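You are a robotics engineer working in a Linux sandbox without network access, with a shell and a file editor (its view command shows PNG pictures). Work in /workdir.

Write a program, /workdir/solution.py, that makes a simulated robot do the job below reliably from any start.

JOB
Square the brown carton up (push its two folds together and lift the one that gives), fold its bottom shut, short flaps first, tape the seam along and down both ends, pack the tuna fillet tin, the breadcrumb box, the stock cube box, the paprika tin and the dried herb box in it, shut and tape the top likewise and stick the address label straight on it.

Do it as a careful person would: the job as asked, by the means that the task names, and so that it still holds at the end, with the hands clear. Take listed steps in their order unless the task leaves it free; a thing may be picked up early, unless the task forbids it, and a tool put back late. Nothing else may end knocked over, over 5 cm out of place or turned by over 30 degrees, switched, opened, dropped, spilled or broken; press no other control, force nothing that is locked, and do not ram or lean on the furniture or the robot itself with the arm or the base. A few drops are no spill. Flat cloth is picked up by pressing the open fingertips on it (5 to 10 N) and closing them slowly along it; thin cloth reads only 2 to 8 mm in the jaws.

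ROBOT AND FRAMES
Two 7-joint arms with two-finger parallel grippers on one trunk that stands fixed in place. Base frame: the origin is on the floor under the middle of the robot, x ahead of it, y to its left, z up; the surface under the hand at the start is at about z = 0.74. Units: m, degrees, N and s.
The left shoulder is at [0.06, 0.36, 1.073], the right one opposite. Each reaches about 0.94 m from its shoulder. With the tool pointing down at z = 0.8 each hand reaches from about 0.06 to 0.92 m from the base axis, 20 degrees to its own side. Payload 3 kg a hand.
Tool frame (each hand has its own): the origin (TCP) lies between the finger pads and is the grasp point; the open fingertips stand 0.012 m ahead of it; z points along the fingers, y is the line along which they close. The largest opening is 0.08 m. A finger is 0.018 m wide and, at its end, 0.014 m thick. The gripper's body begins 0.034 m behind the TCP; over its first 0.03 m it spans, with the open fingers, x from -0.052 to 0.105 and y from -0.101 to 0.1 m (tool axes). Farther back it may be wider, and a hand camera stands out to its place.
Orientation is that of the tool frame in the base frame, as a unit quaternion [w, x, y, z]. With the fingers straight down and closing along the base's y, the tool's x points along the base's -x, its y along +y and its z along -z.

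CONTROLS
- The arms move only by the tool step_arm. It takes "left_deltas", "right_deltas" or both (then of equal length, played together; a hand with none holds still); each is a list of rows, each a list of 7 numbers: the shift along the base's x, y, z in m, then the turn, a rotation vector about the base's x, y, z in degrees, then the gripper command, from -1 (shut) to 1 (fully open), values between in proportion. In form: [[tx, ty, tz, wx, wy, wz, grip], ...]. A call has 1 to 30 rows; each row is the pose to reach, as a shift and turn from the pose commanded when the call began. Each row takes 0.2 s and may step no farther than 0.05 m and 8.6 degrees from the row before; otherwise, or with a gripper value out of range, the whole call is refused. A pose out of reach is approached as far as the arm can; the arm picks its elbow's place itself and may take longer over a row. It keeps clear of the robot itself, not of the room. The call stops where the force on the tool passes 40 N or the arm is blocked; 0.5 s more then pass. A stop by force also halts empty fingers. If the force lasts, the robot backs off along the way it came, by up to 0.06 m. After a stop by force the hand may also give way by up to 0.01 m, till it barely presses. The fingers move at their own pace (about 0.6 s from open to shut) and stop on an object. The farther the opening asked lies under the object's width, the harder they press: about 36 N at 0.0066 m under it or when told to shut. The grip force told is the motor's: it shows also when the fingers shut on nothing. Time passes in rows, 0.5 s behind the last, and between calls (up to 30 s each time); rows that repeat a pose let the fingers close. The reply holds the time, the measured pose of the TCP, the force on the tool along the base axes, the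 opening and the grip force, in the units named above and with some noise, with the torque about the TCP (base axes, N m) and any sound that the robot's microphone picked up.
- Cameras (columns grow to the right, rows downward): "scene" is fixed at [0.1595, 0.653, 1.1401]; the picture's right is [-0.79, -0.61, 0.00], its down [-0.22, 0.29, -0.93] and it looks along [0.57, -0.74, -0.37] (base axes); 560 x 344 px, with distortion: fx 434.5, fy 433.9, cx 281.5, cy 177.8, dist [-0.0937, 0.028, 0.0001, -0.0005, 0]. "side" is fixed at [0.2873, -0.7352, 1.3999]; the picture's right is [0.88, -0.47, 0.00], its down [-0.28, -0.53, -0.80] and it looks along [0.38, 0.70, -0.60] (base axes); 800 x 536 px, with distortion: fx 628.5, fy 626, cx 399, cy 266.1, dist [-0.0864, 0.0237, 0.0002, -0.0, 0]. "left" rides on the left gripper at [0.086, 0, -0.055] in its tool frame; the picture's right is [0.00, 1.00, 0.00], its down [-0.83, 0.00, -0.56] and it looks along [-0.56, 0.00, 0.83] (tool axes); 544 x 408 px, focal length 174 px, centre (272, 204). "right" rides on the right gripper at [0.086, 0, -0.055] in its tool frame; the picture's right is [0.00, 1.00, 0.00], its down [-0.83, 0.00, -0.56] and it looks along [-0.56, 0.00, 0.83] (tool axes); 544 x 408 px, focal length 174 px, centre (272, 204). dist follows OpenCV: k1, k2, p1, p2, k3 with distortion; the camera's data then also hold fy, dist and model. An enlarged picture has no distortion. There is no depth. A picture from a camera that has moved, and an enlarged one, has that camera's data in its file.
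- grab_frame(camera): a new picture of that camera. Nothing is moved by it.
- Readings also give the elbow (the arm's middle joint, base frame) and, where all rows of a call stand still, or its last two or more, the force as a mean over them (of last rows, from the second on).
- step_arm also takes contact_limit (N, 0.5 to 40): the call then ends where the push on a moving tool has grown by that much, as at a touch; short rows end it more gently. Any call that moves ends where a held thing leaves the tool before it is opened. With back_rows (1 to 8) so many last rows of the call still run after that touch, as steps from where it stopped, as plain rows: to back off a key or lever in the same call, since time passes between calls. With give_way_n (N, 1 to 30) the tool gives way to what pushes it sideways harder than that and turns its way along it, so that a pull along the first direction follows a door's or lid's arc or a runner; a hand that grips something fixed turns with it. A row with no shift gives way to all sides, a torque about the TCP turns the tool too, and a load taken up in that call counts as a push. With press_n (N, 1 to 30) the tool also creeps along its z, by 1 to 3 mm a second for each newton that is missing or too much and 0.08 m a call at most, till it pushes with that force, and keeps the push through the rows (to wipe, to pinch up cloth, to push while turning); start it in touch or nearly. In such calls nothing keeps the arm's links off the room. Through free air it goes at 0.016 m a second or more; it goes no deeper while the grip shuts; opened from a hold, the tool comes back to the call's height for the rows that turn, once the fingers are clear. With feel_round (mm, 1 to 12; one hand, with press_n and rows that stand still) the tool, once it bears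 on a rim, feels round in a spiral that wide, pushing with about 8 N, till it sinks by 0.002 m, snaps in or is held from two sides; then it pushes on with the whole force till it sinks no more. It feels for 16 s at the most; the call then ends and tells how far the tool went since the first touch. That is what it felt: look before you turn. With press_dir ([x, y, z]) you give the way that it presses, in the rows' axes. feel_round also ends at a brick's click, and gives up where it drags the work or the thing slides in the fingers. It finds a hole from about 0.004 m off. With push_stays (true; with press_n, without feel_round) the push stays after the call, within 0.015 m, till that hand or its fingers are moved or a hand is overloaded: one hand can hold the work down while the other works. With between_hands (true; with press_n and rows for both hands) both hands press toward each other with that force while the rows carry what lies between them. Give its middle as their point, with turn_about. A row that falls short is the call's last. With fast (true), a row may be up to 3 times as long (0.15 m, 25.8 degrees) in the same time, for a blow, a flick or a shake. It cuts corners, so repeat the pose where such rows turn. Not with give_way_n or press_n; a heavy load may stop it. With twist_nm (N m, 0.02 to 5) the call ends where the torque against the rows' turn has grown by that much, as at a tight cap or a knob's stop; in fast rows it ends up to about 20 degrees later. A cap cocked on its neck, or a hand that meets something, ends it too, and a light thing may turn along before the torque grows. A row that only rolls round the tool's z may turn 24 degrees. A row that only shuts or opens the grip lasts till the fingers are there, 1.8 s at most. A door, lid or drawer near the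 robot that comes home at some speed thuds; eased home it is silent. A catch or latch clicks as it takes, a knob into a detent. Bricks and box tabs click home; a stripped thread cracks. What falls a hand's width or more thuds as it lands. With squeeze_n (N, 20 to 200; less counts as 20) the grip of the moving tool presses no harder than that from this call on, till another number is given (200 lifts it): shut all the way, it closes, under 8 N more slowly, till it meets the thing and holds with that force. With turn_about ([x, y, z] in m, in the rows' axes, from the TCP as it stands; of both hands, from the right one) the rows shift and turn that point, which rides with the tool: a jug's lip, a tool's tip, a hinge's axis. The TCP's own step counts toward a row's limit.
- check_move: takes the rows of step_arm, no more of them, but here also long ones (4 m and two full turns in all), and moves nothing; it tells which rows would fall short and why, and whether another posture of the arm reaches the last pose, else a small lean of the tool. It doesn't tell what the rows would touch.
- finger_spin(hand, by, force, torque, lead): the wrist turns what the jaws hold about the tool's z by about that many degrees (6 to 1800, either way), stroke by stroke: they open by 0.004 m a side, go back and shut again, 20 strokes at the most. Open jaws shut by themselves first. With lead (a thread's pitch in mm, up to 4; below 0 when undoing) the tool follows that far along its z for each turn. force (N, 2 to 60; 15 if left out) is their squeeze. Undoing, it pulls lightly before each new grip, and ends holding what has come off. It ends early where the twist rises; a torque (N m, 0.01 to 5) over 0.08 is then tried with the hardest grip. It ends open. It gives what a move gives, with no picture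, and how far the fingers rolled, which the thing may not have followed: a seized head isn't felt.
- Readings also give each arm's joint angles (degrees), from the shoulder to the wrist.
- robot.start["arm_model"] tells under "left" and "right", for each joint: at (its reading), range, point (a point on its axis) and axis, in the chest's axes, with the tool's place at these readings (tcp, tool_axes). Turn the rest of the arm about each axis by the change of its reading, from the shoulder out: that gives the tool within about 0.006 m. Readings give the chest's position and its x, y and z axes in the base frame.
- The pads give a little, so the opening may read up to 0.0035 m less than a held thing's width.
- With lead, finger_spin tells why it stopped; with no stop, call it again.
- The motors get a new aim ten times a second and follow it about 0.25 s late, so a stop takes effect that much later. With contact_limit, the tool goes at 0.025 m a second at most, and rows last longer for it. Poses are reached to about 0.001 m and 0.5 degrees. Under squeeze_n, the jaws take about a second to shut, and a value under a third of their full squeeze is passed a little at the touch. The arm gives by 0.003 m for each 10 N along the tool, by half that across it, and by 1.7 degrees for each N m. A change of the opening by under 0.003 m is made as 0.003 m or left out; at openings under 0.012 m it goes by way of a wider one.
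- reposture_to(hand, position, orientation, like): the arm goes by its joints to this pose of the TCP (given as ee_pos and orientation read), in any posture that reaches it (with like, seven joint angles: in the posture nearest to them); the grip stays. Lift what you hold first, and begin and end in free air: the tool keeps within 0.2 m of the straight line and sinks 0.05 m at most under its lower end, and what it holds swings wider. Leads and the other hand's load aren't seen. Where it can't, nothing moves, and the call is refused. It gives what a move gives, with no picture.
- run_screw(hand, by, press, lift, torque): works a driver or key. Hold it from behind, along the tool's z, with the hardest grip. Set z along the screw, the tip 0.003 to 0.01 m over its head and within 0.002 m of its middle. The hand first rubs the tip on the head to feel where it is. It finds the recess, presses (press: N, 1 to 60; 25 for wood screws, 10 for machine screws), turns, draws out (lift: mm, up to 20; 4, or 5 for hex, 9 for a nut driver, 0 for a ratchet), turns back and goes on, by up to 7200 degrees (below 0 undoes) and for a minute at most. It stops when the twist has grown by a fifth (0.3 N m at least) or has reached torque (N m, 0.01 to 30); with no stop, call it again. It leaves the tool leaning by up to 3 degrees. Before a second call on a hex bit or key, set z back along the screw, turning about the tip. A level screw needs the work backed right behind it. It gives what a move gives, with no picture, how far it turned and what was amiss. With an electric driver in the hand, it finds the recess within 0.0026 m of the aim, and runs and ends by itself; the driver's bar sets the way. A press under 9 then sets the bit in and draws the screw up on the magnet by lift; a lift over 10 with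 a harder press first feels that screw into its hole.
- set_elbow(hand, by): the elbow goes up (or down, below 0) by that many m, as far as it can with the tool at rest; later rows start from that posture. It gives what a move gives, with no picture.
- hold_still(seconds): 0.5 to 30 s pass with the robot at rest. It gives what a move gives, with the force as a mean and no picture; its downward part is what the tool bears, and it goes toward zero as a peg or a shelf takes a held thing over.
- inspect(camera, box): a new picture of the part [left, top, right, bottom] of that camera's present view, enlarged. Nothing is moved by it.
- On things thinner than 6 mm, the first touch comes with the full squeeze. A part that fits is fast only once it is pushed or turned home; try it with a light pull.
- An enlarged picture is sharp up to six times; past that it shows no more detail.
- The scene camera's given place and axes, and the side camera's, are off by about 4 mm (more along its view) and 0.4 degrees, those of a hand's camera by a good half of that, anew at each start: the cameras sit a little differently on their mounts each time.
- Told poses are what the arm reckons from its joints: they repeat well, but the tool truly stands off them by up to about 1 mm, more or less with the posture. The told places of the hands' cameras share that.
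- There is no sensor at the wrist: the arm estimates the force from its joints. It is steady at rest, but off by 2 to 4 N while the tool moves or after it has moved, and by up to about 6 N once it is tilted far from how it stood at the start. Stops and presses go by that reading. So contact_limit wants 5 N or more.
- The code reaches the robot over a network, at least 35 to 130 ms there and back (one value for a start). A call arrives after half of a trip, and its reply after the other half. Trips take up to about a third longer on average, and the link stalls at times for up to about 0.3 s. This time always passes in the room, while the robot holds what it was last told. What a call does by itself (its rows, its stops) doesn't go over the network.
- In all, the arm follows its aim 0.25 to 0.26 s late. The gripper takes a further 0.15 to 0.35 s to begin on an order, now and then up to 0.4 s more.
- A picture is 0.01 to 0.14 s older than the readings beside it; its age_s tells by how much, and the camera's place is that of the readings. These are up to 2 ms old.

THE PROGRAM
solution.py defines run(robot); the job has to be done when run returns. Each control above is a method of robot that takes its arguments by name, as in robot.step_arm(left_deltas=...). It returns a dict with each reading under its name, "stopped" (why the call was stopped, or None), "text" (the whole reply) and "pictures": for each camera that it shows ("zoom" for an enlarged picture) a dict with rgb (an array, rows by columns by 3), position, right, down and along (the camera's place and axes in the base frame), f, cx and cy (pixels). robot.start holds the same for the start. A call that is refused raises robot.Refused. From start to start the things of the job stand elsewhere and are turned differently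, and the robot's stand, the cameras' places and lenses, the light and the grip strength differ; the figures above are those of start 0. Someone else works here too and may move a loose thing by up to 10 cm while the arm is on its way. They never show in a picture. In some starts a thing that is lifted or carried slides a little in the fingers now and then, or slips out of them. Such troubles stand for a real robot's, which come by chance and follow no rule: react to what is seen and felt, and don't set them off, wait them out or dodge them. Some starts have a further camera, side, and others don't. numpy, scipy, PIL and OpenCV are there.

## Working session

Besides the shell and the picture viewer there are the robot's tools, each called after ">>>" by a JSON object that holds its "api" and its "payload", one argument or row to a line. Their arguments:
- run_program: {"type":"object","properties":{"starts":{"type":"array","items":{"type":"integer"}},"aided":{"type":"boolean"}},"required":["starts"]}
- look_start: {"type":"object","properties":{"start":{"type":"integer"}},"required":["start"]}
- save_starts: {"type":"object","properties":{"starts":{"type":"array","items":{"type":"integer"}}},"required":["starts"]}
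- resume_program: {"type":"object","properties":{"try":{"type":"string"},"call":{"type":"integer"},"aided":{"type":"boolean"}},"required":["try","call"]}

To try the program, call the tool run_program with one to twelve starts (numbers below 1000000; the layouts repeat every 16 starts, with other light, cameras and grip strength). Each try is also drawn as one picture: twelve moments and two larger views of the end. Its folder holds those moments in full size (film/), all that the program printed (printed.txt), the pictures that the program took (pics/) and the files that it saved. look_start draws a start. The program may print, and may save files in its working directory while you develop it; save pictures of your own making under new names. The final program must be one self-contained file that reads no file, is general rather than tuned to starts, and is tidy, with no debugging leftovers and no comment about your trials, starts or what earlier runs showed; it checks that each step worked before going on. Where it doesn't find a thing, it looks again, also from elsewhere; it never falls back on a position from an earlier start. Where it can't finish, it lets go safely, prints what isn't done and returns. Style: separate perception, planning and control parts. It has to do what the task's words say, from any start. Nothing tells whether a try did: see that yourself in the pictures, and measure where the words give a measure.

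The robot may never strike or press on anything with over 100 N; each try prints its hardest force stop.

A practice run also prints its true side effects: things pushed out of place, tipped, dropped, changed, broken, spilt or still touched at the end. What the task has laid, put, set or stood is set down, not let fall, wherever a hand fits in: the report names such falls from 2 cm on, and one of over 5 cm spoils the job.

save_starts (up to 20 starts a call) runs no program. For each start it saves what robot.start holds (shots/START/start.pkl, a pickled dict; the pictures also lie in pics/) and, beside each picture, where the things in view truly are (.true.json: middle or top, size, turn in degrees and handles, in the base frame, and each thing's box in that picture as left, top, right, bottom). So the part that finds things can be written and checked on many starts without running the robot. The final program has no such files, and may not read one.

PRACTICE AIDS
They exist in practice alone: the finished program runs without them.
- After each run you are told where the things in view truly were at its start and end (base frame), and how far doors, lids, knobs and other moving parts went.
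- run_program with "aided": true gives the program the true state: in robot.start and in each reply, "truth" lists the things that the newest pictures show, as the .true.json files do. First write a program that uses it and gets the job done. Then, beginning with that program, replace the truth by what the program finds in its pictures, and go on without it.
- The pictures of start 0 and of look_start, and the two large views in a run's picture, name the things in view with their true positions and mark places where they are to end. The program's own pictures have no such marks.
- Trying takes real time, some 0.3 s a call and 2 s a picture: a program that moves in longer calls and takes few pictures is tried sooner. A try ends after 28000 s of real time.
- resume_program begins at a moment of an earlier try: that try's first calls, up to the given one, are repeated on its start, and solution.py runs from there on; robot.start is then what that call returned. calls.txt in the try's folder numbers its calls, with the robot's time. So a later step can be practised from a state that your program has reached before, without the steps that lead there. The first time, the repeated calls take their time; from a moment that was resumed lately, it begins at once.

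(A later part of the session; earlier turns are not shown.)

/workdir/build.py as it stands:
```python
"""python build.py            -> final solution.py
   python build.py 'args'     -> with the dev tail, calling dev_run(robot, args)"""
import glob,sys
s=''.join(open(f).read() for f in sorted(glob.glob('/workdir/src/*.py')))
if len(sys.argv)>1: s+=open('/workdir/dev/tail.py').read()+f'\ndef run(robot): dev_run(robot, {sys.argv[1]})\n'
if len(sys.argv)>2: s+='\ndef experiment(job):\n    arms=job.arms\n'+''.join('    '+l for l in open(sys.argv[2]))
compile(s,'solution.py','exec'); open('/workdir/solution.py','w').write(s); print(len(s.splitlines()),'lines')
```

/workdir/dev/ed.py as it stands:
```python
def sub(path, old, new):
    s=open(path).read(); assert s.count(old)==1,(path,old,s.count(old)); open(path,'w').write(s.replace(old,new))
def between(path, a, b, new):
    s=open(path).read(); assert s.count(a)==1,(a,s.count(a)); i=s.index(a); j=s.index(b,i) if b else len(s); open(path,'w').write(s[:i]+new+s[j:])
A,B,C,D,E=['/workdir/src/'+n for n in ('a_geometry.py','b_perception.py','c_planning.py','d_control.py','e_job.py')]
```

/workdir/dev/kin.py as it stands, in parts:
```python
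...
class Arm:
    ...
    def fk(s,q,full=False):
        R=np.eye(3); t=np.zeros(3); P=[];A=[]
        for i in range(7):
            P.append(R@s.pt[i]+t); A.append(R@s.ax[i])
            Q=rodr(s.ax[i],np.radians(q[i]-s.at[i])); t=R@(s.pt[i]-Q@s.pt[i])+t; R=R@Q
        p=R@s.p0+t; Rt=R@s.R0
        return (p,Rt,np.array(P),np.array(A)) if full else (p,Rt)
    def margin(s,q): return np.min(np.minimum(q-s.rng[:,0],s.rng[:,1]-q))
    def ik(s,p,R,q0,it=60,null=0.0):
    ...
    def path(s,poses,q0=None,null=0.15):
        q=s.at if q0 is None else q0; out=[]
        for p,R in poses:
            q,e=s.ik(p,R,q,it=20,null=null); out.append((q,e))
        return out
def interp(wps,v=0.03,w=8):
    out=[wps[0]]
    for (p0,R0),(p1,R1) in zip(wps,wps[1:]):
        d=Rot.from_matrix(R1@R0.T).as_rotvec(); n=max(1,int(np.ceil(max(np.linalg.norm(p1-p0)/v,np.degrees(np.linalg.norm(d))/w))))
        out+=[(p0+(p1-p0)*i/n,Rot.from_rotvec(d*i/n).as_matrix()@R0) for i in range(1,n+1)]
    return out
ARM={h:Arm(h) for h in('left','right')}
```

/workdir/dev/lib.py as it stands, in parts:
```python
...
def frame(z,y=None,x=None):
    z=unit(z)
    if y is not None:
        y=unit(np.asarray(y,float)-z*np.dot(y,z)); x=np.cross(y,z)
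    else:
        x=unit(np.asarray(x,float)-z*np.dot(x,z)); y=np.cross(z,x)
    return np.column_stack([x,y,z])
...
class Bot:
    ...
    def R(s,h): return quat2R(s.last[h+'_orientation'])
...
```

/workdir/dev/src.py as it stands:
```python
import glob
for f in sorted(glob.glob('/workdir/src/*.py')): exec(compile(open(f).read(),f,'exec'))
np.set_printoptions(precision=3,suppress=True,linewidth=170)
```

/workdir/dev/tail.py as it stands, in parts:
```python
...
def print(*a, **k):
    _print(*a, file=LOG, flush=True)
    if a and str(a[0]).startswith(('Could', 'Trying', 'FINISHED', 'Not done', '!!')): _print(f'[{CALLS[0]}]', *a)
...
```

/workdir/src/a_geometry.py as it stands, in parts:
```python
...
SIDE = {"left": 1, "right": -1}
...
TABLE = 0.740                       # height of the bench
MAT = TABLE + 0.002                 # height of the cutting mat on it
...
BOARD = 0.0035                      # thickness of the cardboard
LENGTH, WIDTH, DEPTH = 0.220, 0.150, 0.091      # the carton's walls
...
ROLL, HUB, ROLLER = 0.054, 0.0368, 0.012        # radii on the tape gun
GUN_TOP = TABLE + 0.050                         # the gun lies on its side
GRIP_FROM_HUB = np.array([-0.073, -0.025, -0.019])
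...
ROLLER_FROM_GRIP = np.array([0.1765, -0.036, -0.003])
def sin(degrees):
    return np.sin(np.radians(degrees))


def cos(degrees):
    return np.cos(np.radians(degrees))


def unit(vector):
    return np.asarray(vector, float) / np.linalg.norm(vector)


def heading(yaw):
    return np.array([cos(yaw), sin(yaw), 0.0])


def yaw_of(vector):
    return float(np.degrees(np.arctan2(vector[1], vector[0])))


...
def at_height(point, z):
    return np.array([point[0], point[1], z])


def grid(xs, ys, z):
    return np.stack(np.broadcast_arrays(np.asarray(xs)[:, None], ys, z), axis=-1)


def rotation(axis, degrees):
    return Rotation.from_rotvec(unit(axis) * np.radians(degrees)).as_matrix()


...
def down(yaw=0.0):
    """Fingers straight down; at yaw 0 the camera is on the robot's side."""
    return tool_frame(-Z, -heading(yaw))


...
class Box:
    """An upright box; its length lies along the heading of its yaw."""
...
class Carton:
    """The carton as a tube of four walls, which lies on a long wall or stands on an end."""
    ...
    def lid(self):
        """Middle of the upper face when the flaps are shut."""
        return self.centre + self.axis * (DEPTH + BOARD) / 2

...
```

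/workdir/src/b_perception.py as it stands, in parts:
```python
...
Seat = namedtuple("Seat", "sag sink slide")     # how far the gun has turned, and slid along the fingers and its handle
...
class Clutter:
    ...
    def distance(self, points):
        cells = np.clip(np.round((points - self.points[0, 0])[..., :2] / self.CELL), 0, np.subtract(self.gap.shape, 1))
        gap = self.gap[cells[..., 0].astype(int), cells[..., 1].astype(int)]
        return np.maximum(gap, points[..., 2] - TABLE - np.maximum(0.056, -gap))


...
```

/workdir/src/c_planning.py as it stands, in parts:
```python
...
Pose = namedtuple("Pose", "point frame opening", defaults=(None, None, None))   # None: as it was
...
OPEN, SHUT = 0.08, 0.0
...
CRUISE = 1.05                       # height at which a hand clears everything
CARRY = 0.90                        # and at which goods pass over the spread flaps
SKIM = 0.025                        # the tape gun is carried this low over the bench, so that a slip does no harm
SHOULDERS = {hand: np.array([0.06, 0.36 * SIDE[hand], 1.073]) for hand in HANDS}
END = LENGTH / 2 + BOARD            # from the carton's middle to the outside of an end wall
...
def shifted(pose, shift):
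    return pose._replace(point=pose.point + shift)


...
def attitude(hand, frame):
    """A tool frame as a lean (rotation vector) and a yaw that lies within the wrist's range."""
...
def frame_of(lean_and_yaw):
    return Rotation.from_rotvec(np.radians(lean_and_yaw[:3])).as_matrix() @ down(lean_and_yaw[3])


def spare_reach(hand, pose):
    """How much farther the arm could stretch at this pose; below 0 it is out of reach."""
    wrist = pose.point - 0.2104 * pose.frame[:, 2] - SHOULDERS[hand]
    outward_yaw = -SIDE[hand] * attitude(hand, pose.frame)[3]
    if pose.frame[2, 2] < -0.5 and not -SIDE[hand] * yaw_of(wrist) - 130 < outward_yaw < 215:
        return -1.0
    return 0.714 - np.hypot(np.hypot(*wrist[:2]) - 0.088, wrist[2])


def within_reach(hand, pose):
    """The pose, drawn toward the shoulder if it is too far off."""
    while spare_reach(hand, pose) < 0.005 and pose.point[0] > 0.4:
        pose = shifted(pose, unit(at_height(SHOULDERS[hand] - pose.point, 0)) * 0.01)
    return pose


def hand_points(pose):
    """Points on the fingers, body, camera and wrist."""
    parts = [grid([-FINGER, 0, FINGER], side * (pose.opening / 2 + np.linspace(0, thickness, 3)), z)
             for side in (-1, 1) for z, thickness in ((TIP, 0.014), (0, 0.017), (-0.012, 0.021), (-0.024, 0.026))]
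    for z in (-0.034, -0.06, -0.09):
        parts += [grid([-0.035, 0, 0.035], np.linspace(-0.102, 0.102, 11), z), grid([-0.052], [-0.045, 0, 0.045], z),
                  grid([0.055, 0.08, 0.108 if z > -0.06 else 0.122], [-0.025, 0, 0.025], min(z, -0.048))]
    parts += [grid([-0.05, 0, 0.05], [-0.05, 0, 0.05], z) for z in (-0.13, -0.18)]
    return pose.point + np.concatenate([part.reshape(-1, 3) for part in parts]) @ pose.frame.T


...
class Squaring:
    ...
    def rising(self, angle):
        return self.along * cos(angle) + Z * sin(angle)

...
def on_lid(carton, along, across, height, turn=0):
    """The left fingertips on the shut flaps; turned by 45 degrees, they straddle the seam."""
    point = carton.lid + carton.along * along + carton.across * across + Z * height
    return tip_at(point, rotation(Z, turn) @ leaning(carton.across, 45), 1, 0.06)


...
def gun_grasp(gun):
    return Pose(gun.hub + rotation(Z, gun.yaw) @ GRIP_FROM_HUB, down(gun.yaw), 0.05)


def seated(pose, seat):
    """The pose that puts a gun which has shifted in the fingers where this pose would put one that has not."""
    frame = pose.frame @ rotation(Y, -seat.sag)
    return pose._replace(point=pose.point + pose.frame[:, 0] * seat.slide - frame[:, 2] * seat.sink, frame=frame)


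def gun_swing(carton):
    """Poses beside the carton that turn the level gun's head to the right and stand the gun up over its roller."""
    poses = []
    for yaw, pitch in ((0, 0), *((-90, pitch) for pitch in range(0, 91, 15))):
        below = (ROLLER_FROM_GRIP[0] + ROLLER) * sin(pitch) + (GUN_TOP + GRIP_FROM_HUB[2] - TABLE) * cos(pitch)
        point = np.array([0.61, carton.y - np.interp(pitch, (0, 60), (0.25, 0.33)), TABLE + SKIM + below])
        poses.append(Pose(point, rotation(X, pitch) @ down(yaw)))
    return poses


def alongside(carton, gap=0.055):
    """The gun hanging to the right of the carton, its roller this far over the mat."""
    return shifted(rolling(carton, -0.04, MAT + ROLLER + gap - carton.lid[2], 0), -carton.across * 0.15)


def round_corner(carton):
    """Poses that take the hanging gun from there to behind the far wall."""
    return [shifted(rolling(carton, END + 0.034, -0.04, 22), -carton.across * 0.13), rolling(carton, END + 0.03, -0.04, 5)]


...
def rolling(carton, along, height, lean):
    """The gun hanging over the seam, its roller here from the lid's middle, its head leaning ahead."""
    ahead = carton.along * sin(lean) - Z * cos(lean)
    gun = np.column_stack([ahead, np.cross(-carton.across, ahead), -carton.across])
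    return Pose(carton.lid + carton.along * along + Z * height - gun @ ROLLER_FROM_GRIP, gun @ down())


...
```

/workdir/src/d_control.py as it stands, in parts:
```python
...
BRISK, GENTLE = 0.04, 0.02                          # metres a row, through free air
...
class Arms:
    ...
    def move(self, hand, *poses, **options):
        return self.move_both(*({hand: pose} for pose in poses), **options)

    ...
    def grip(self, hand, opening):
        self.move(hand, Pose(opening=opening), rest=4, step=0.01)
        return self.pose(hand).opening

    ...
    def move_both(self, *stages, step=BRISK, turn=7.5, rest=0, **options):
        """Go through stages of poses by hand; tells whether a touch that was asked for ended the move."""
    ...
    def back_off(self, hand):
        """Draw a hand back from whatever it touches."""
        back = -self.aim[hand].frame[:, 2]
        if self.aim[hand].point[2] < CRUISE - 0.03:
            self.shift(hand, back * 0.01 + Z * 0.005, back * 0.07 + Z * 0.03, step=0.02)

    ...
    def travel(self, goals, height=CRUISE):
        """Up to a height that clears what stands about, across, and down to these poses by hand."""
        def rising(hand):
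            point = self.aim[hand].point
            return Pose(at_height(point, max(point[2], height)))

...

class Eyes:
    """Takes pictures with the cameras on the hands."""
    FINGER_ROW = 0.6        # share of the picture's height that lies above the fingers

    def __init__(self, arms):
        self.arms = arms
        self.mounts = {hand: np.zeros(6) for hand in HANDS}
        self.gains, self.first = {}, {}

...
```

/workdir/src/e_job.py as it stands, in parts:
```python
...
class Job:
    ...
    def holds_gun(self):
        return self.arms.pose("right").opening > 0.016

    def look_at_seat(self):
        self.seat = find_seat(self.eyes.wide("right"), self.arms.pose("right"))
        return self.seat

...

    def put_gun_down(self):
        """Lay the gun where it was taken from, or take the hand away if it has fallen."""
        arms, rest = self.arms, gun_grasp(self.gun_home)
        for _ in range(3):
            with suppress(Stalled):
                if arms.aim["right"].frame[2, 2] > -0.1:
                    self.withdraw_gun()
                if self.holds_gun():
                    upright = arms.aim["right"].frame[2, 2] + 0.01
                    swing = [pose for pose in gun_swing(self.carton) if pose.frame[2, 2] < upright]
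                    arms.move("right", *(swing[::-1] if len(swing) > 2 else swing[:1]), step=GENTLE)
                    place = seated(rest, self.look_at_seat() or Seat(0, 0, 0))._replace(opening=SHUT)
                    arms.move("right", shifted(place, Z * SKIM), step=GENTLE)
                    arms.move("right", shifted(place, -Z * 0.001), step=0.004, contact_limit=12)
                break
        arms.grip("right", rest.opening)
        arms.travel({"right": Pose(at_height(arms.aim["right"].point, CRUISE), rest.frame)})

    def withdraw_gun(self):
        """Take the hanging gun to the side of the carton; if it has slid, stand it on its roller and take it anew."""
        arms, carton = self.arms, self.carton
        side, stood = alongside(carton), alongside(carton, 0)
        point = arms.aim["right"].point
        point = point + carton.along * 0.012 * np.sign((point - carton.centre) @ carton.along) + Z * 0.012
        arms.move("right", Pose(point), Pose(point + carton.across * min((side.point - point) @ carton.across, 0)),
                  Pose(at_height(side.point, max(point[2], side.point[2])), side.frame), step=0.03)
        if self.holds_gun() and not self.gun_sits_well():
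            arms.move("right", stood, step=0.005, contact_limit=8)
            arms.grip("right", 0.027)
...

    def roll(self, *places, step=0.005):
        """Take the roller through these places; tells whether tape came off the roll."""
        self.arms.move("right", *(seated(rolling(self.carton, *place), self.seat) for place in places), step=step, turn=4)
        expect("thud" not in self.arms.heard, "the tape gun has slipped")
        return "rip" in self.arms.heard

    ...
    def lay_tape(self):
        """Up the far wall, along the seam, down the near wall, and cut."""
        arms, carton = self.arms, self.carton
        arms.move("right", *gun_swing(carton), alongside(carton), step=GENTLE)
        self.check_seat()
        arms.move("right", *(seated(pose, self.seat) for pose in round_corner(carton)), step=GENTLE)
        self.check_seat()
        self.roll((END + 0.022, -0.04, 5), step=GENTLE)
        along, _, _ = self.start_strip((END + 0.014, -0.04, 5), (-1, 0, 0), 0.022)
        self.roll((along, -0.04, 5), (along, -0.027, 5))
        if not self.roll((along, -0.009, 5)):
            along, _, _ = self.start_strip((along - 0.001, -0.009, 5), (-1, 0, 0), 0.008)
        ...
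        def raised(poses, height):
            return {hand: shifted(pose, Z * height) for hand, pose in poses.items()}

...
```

View /workdir/v/a.png

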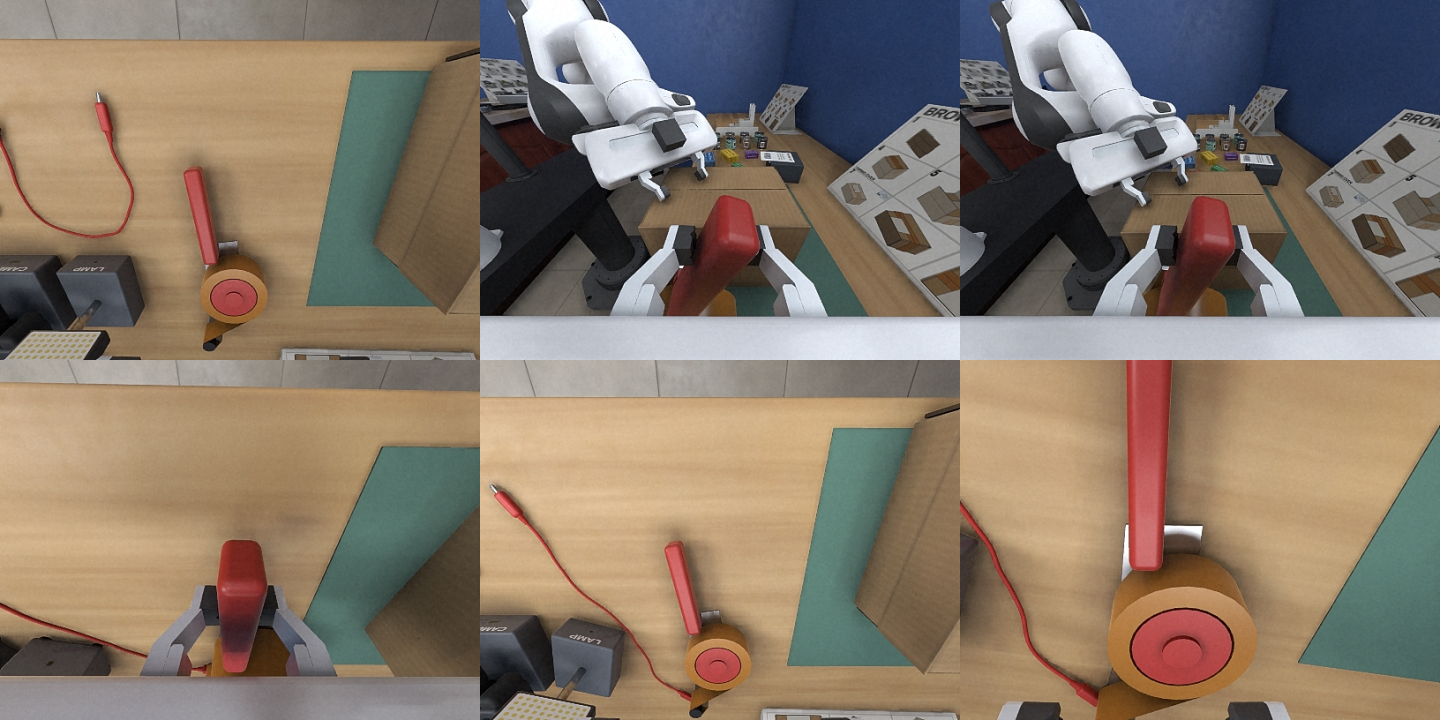

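```bash
cd /workdir && cat > /tmp/e.py <<'EOF'
exec(open('/workdir/dev/ed.py').read())
between(C,'def gun_swing(','def round_corner(','''def gun_swing(carton):
    """Poses to the right of the carton that stand the level gun up over its roller, in line with the seam."""
    poses = []
    for pitch in range(0, 90, 15):
        below = (ROLLER_FROM_GRIP[0] + ROLLER) * sin(pitch) + (GUN_TOP + GRIP_FROM_HUB[2] - TABLE) * cos(pitch)
        point = np.array([0.61, carton.y - np.interp(pitch, (30, 75), (0.23, 0.19)), TABLE + SKIM + below])
        poses.append(Pose(point, rotation(heading(90 - pitch), pitch) @ down(-pitch)))
    return poses + [shifted(rolling(carton, -0.04, MAT + ROLLER + SKIM - carton.lid[2], 0), -carton.across * 0.16)]


''')
sub(E,'*gun_swing(carton), alongside(carton), step=GENTLE)','*gun_swing(carton), step=GENTLE)')
between(E,'    def put_gun_down(','    def roll(','''    def put_gun_down(self):
        """Lay the gun where it was taken from, or take the hand away if it has fallen."""
        arms, rest, swing = self.arms, gun_grasp(self.gun_home), gun_swing(self.carton)
        for _ in range(3):
            with suppress(Stalled):
                if arms.aim["right"].frame[2, 2] > -0.1:
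                    self.withdraw_gun(swing[-1])
                upright = arms.aim["right"].frame[2, 2] + 0.01
                if self.holds_gun():
                    self.skim([pose for pose in swing[::-1] if pose.frame[2, 2] < upright])
                    self.skim([shifted(rest, Z * SKIM)._replace(opening=SHUT)])
                    arms.move("right", shifted(arms.aim["right"], -Z * (SKIM + 0.001)), step=0.004, contact_limit=12)
                break
        arms.grip("right", rest.opening)
        arms.travel({"right": Pose(at_height(arms.aim["right"].point, CRUISE), rest.frame)})

    def withdraw_gun(self, side):
        """Take the hanging gun off the carton, and across to the side without lowering it."""
        carton, point = self.carton, self.arms.aim["right"].point
        point = point + carton.along * 0.012 * np.sign((point - carton.centre) @ carton.along) + Z * 0.012
        self.arms.move("right", Pose(point), Pose(point + carton.across * min((side.point - point) @ carton.across, 0)), step=GENTLE)

    def skim(self, poses):
        """Take the gun through these poses, as it sits in the fingers now."""
        seat = self.look_at_seat() or Seat(0, 0, 0)
        self.arms.move("right", *(seated(pose, seat) for pose in poses), step=GENTLE)

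''')
# reach
between(C,'def spare_reach(','def hand_points(','''def spare_stretch(hand, pose):
    """How much farther the arm could stretch at this pose, and the heading of its wrist."""
    wrist = pose.point - 0.2104 * pose.frame[:, 2] - SHOULDERS[hand]
    return 0.714 - np.hypot(np.hypot(*wrist[:2]) - 0.088, wrist[2]), yaw_of(wrist)


def spare_reach(hand, pose):
    """The spare stretch; below 0 the pose is too far off, or the wrist does not turn to it."""
    spare, bearing = spare_stretch(hand, pose)
    outward_yaw = -SIDE[hand] * attitude(hand, pose.frame)[3]
    return spare if pose.frame[2, 2] >= -0.5 or -SIDE[hand] * bearing - 130 < outward_yaw < 215 else -1.0


def within_reach(hand, pose, spare=0.005):
    """The pose, drawn toward the shoulder if it is too far off."""
    while spare_stretch(hand, pose)[0] < spare and pose.point[0] > 0.4:
        pose = shifted(pose, unit(at_height(SHOULDERS[hand] - pose.point, 0)) * 0.005)
    return pose


''')
between(D,'        def rising(hand):','class Eyes:','''        def raised(hand, pose):
            return within_reach(hand, pose._replace(point=at_height(pose.point, max(pose.point[2], height))))

        self.move_both({hand: raised(hand, self.aim[hand]) for hand in goals},
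                       {hand: raised(hand, goal) for hand, goal in goals.items()}, goals)


''')
EOF
python /tmp/e.py; grep -n "travel(" src/*.py | cut -c1-190
```

```text
src/d_control.py:115:        self.travel({hand: parked(hand)})
src/d_control.py:132:    def travel(self, goals, height=CRUISE):
src/e_job.py:36:            self.arms.travel({"left": above("left", 0.6, y + 0.45), "right": above("right", 0.6, y)})
src/e_job.py:42:        self.arms.travel({hand: beside(hand, work_spot(self.mat)) for hand in HANDS})
src/e_job.py:52:            self.arms.travel({hand: above(hand, min(x - 0.04, 0.68), y)})
src/e_job.py:100:            self.arms.travel({"right": above("right", x, self.mat[1])})
src/e_job.py:125:        arms.travel({hand: shifted(pose, Z * 0.012) for hand, pose in apart.items()})
src/e_job.py:132:        arms.travel({"left": beside("left", flat.centre + Y * 0.1)})
src/e_job.py:143:        arms.travel({"right": Pose(at_height(flat.centre, MAT + 0.028), down(flat.yaw + 90), OPEN)})
src/e_job.py:157:        arms.travel({"left": beside("left", goal.centre + Y * 0.15),
src/e_job.py:269:            self.arms.travel({"right": over_end(carton, name)}, carton.lid[2] + 0.15)
src/e_job.py:291:            arms.travel({"right": shifted(grasp, Z * 0.15 - heading(seen.yaw) * 0.01)})
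src/e_job.py:335:        arms.travel({"right": Pose(at_height(arms.aim["right"].point, CRUISE), rest.frame)})
src/e_job.py:487:        self.arms.travel({plan.hand: shifted(plan.grasp, -plan.grasp.frame[:, 2] * 0.11)}, CARRY + 0.06)
src/e_job.py:493:        self.arms.travel({hand: within_reach(hand, peering(self.carton, frame))}, CARRY + 0.04)
src/e_job.py:500:        arms.travel({"right": shifted(path[0], Z * 0.045)})
src/e_job.py:536:        arms.travel({hand: shifted(over, self.carton.across * 0.16) if inside else over}, CARRY)
src/e_job.py:552:        arms.travel({"left": shifted(grasp, Z * 0.06 - ahead * 0.08)})
src/e_job.py:558:        arms.travel({"left": shifted(path[0], Z * 0.04 - carton.along * 0.018)}, carton.lid[2] + 0.15)
src/e_job.py:568:            self.arms.travel({"right": above("right", self.carton.x - back, self.carton.y)})
src/e_job.py:579:            arms.travel({"right": shifted(dab, Z * 0.01)}, carton.lid[2] + 0.03)
```

```bash
cd /workdir && cat > /tmp/e.py <<'EOF'
exec(open('/workdir/dev/ed.py').read())
sub(C,'def within_reach(hand, pose, spare=0.005):','def within_reach(hand, pose):')
sub(C,'spare_stretch(hand, pose)[0] < spare and','spare_stretch(hand, pose)[0] < 0.008 and')
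sub(E,'self.arms.travel({plan.hand: shifted(plan.grasp, -plan.grasp.frame[:, 2] * 0.11)}, CARRY + 0.06)','self.arms.travel({plan.hand: within_reach(plan.hand, shifted(plan.grasp, -plan.grasp.frame[:, 2] * 0.11))}, CARRY + 0.06)')
sub(D,'''            self.shift(hand, back * 0.01 + Z * 0.005, back * 0.07 + Z * 0.03, step=0.02)''','''            self.move(hand, *(within_reach(hand, shifted(self.aim[hand], shift))
                              for shift in (back * 0.01 + Z * 0.005, back * 0.07 + Z * 0.03)), step=GENTLE)''')
EOF
python /tmp/e.py
cat > dev/t_sw.py <<'EOF'
import kin
exec(open('src.py').read())
a=kin.ARM['right']
ang=np.radians(np.arange(0,360,15))
def disc(c,r,zs): return np.array([[c[0]+r*np.cos(t),c[1]+r*np.sin(t),z] for t in ang for z in zs])
G=np.concatenate([disc((0.073,0.025),0.054,(-0.031,0,0.02)),disc((0.1765,-0.036),0.013,(-0.031,0,0.025)),grid(np.linspace(-0.12,0.17,20),[-0.012,0.012],0).reshape(-1,3),grid(np.linspace(0.05,0.18,10),[-0.04,0.03],-0.03).reshape(-1,3),grid(np.linspace(0.05,0.18,10),[-0.04,0.03],0.025).reshape(-1,3)])
def gun_pts(p,R,s): return p+(G+[s,0,0])@(R@down().T).T
def interp(a,b):
    s,e=[np.r_[p.point,attitude('right',p.frame)] for p in (a,b)]
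    return [((s+(e-s)*t)[:3],frame_of((s+(e-s)*t)[3:])) for t in np.linspace(0,1,8)[1:]]
for y,x,yaw,of,sl in ((-0.195,0.637,0,True,0),(-0.195,0.637,0,True,0.08),(-0.33,0.64,3,False,0),(-0.33,0.64,-3,True,0.08)):
    c=Carton(x,y,yaw,on_flaps=of); P=[seated(p,Seat(0,0,sl)) for p in gun_swing(c)+(round_corner(c) if sl==0 else [])]
    box=Box(at_height(c.centre,(MAT+c.lid[2])/2),c.yaw,(2*END,WIDTH+2*BOARD,c.lid[2]-MAT))
    g=Pose(np.array([0.7,y-0.35,0.796]),down(10)); q,e=a.ik(g.point,g.frame,[-19,56,-17,79,20,48,-43]); print(y,x,yaw,of,sl); prev=g
    L=hand_points(on_lid(c,-0.07,0,-0.006,45))
    for i,p in enumerate(P):
        ps=interp(prev,p)
        r=a.path(ps,q); q=r[-1][0]; prev=p; J=a.fk(q,True)[2]
        gp=np.concatenate([gun_pts(*s,sl) for s in ps]); hp=np.concatenate([hand_points(Pose(s[0],s[1],0.022)) for s in ps])
        dl=np.linalg.norm(np.r_[gp,hp][::3,None]-L[None],axis=2).min()
        print('  ',p.point,np.round(q).astype(int),'e%.4f m%d gun %.3f hand %.3f left %.3f low %.3f %.3f spare %.3f ymin %.3f xmax %.3f'%(max(e for _,e in r),a.margin(q),box.distance(gp).min(),box.distance(hp).min(),dl,gp[:,2].min()-TABLE,hp[:,2].min()-TABLE,spare_reach('right',p),gp[:,1].min()-y,gp[:,0].max()),J[5].round(2))
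EOF
cd dev; python t_sw.py
```

```text
-0.195 0.637 0 True 0
   [ 0.61  -0.425  0.796] [ 12  30 -18 125  19  28 -20] e0.0000 m49 gun 0.073 hand 0.050 left 0.116 low 0.025 0.044 spare 0.243 ymin -0.365 xmax 0.880 [ 0.53 -0.4   1.  ]
   [ 0.61  -0.425  0.844] [ 15  30 -23 114  16  55  -3] e0.0000 m60 gun 0.075 hand 0.046 left 0.116 low 0.024 0.050 spare 0.194 ymin -0.324 xmax 0.799 [ 0.58 -0.41  1.07]
   [ 0.61  -0.425  0.886] [ 10  33 -23 101  21  79   7] e0.0000 m65 gun 0.091 hand 0.047 left 0.112 low 0.024 0.095 spare 0.150 ymin -0.356 xmax 0.790 [ 0.63 -0.45  1.11]
   [ 0.61  -0.412  0.92 ] [  4  37 -22  91  31  98  18] e0.0000 m62 gun 0.095 hand 0.065 left 0.098 low 0.023 0.136 spare 0.128 ymin -0.358 xmax 0.767 [ 0.65 -0.49  1.13]
   [ 0.61  -0.398  0.944] [ -2  38 -21  90  45 108  28] e0.0000 m60 gun 0.085 hand 0.093 left 0.114 low 0.023 0.169 spare 0.131 ymin -0.352 xmax 0.728 [ 0.64 -0.54  1.11]
   [ 0.61  -0.385  0.955] [ -6  37 -19  97  60 110  33] e0.0000 m61 gun 0.075 hand 0.102 left 0.138 low 0.022 0.174 spare 0.156 ymin -0.319 xmax 0.706 [ 0.61 -0.57  1.08]
   [ 0.633 -0.358  0.956] [ -9  38 -14 104  79 109  35] e0.0000 m60 gun 0.054 hand 0.081 left 0.108 low 0.023 0.164 spare 0.179 ymin -0.261 xmax 0.712 [ 0.58 -0.56  1.03]
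   [ 0.752 -0.328  1.047] [-10  44  -9  80  86 107  33] e0.0000 m54 gun 0.028 hand 0.084 left 0.113 low 0.037 0.174 spare 0.087 ymin -0.184 xmax 0.856 [ 0.68 -0.53  1.1 ]
   [ 0.801 -0.198  1.049] [-2 49 -3 71 90 94 55] e0.0000 m49 gun 0.016 hand 0.079 left 0.134 low 0.115 0.240 spare 0.059 ymin -0.139 xmax 0.886 [ 0.73 -0.4   1.09]
-0.195 0.637 0 True 0.08
   [ 0.53  -0.425  0.796] [ 13  22 -18 141  20  20 -22] e0.0000 m33 gun 0.073 hand 0.050 left 0.095 low 0.025 0.044 spare 0.322 ymin -0.353 xmax 0.948 [ 0.45 -0.39  1.  ]
   [ 0.535 -0.405  0.864] [ 20  16 -26 131  12  50   0] e0.0000 m43 gun 0.075 hand 0.027 left 0.077 low 0.024 0.053 spare 0.271 ymin -0.324 xmax 0.799 [ 0.51 -0.4   1.09]
   [ 0.55  -0.39   0.926] [ 17  19 -26 116  19  77  11] e0.0000 m58 gun 0.092 hand 0.026 left 0.080 low 0.024 0.119 spare 0.214 ymin -0.356 xmax 0.791 [ 0.57 -0.42  1.15]
   [ 0.57  -0.372  0.977] [ 12  24 -26 103  31  97  21] e0.0000 m71 gun 0.095 hand 0.064 left 0.090 low 0.023 0.178 spare 0.173 ymin -0.359 xmax 0.767 [ 0.61 -0.46  1.18]
   [ 0.59  -0.364  1.013] [  6  28 -26  97  46 110  31] e0.0000 m69 gun 0.085 hand 0.095 left 0.115 low 0.023 0.227 spare 0.158 ymin -0.352 xmax 0.729 [ 0.62 -0.51  1.18]
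   [ 0.605 -0.365  1.032] [  1  29 -25 100  63 114  39] e0.0000 m65 gun 0.075 hand 0.118 left 0.129 low 0.022 0.246 spare 0.172 ymin -0.320 xmax 0.706 [ 0.6  -0.56  1.15]
   [ 0.633 -0.358  1.036] [ -3  30 -22 106  81 113  42] e0.0000 m65 gun 0.054 hand 0.135 left 0.108 low 0.022 0.244 spare 0.191 ymin -0.262 xmax 0.712 [ 0.57 -0.56  1.1 ]
-0.33 0.64 3 False 0
   [ 0.61  -0.56   0.796] [ -1  34 -18 118  20  31 -33] e0.0000 m55 gun 0.075 hand 0.046 left 0.102 low 0.025 0.044 spare 0.212 ymin -0.365 xmax 0.880 [ 0.54 -0.51  1.  ]
   [ 0.61  -0.56   0.844] [  3  35 -25 106  15  58 -14] e0.0000 m64 gun 0.077 hand 0.045 left 0.106 low 0.024 0.050 spare 0.162 ymin -0.324 xmax 0.799 [ 0.59 -0.53  1.07]
   [ 0.61  -0.56   0.886] [ -1  40 -25  90  18  85  -2] e0.0000 m59 gun 0.093 hand 0.073 left 0.101 low 0.024 0.095 spare 0.113 ymin -0.356 xmax 0.790 [ 0.64 -0.57  1.11]
   [ 0.61  -0.547  0.92 ] [ -8  46 -24  76  27 106  10] e0.0000 m53 gun 0.101 hand 0.113 left 0.112 low 0.023 0.136 spare 0.085 ymin -0.358 xmax 0.767 [ 0.66 -0.62  1.13]
   [ 0.61  -0.533  0.944] [-15  49 -21  71  40 119  23] e0.0000 m49 gun 0.099 hand 0.137 left 0.146 low 0.023 0.169 spare 0.080 ymin -0.352 xmax 0.728 [ 0.65 -0.67  1.12]
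   [ 0.61  -0.52   0.955] [-20  48 -18  77  55 122  33] e0.0000 m50 gun 0.090 hand 0.142 left 0.129 low 0.022 0.174 spare 0.099 ymin -0.319 xmax 0.706 [ 0.61 -0.71  1.08]
   [ 0.645 -0.493  0.956] [-24  51 -12  81  71 121  41] e0.0000 m48 gun 0.054 hand 0.132 left 0.105 low 0.023 0.164 spare 0.103 ymin -0.261 xmax 0.724 [ 0.6  -0.7   1.02]
   [ 0.762 -0.457  0.974] [-24  69  -3  47  79 117  39] e0.0000 m30 gun 0.028 hand 0.111 left 0.114 low 0.027 0.163 spare 0.019 ymin -0.185 xmax 0.867 [ 0.7  -0.67  1.02]
   [ 0.804 -0.324  0.975] [-15  66   0  52  81 105  56] e0.0000 m32 gun 0.016 hand 0.079 left 0.134 low 0.042 0.167 spare 0.020 ymin -0.134 xmax 0.890 [ 0.74 -0.54  1.02]
-0.33 0.64 -3 True 0.08
   [ 0.53  -0.56   0.796] [ -2  26 -19 134  21  23 -38] e0.0000 m40 gun 0.070 hand 0.053 left 0.099 low 0.025 0.044 spare 0.286 ymin -0.353 xmax 0.948 [ 0.46 -0.51  1.  ]
   [ 0.535 -0.54   0.864] [  8  21 -28 124  11  52 -13] e0.0000 m49 gun 0.073 hand 0.032 left 0.083 low 0.024 0.053 spare 0.239 ymin -0.324 xmax 0.799 [ 0.51 -0.51  1.09]
   [ 0.55  -0.525  0.926] [  6  25 -29 108  15  81   0] e0.0000 m66 gun 0.090 hand 0.031 left 0.086 low 0.024 0.119 spare 0.180 ymin -0.356 xmax 0.791 [ 0.57 -0.54  1.15]
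   [ 0.57  -0.507  0.977] [  0  32 -28  91  26 105  11] e0.0000 m66 gun 0.093 hand 0.063 left 0.094 low 0.023 0.178 spare 0.135 ymin -0.359 xmax 0.767 [ 0.62 -0.58  1.18]
   [ 0.59  -0.499  1.013] [ -8  38 -26  81  41 121  25] e0.0000 m58 gun 0.084 hand 0.094 left 0.121 low 0.023 0.227 spare 0.112 ymin -0.352 xmax 0.729 [ 0.63 -0.64  1.19]
   [ 0.605 -0.5    1.032] [-14  40 -24  82  58 126  37] e0.0000 m52 gun 0.073 hand 0.119 left 0.133 low 0.022 0.246 spare 0.116 ymin -0.320 xmax 0.706 [ 0.6  -0.69  1.15]
   [ 0.627 -0.493  1.036] [-18  38 -21  94  77 122  43] e0.0000 m57 gun 0.054 hand 0.135 left 0.108 low 0.022 0.244 spare 0.147 ymin -0.262 xmax 0.708 [ 0.56 -0.7   1.1 ]
```

```bash
cd /workdir && python build.py 'first=0,last=99'
```

```text
2107 lines
```

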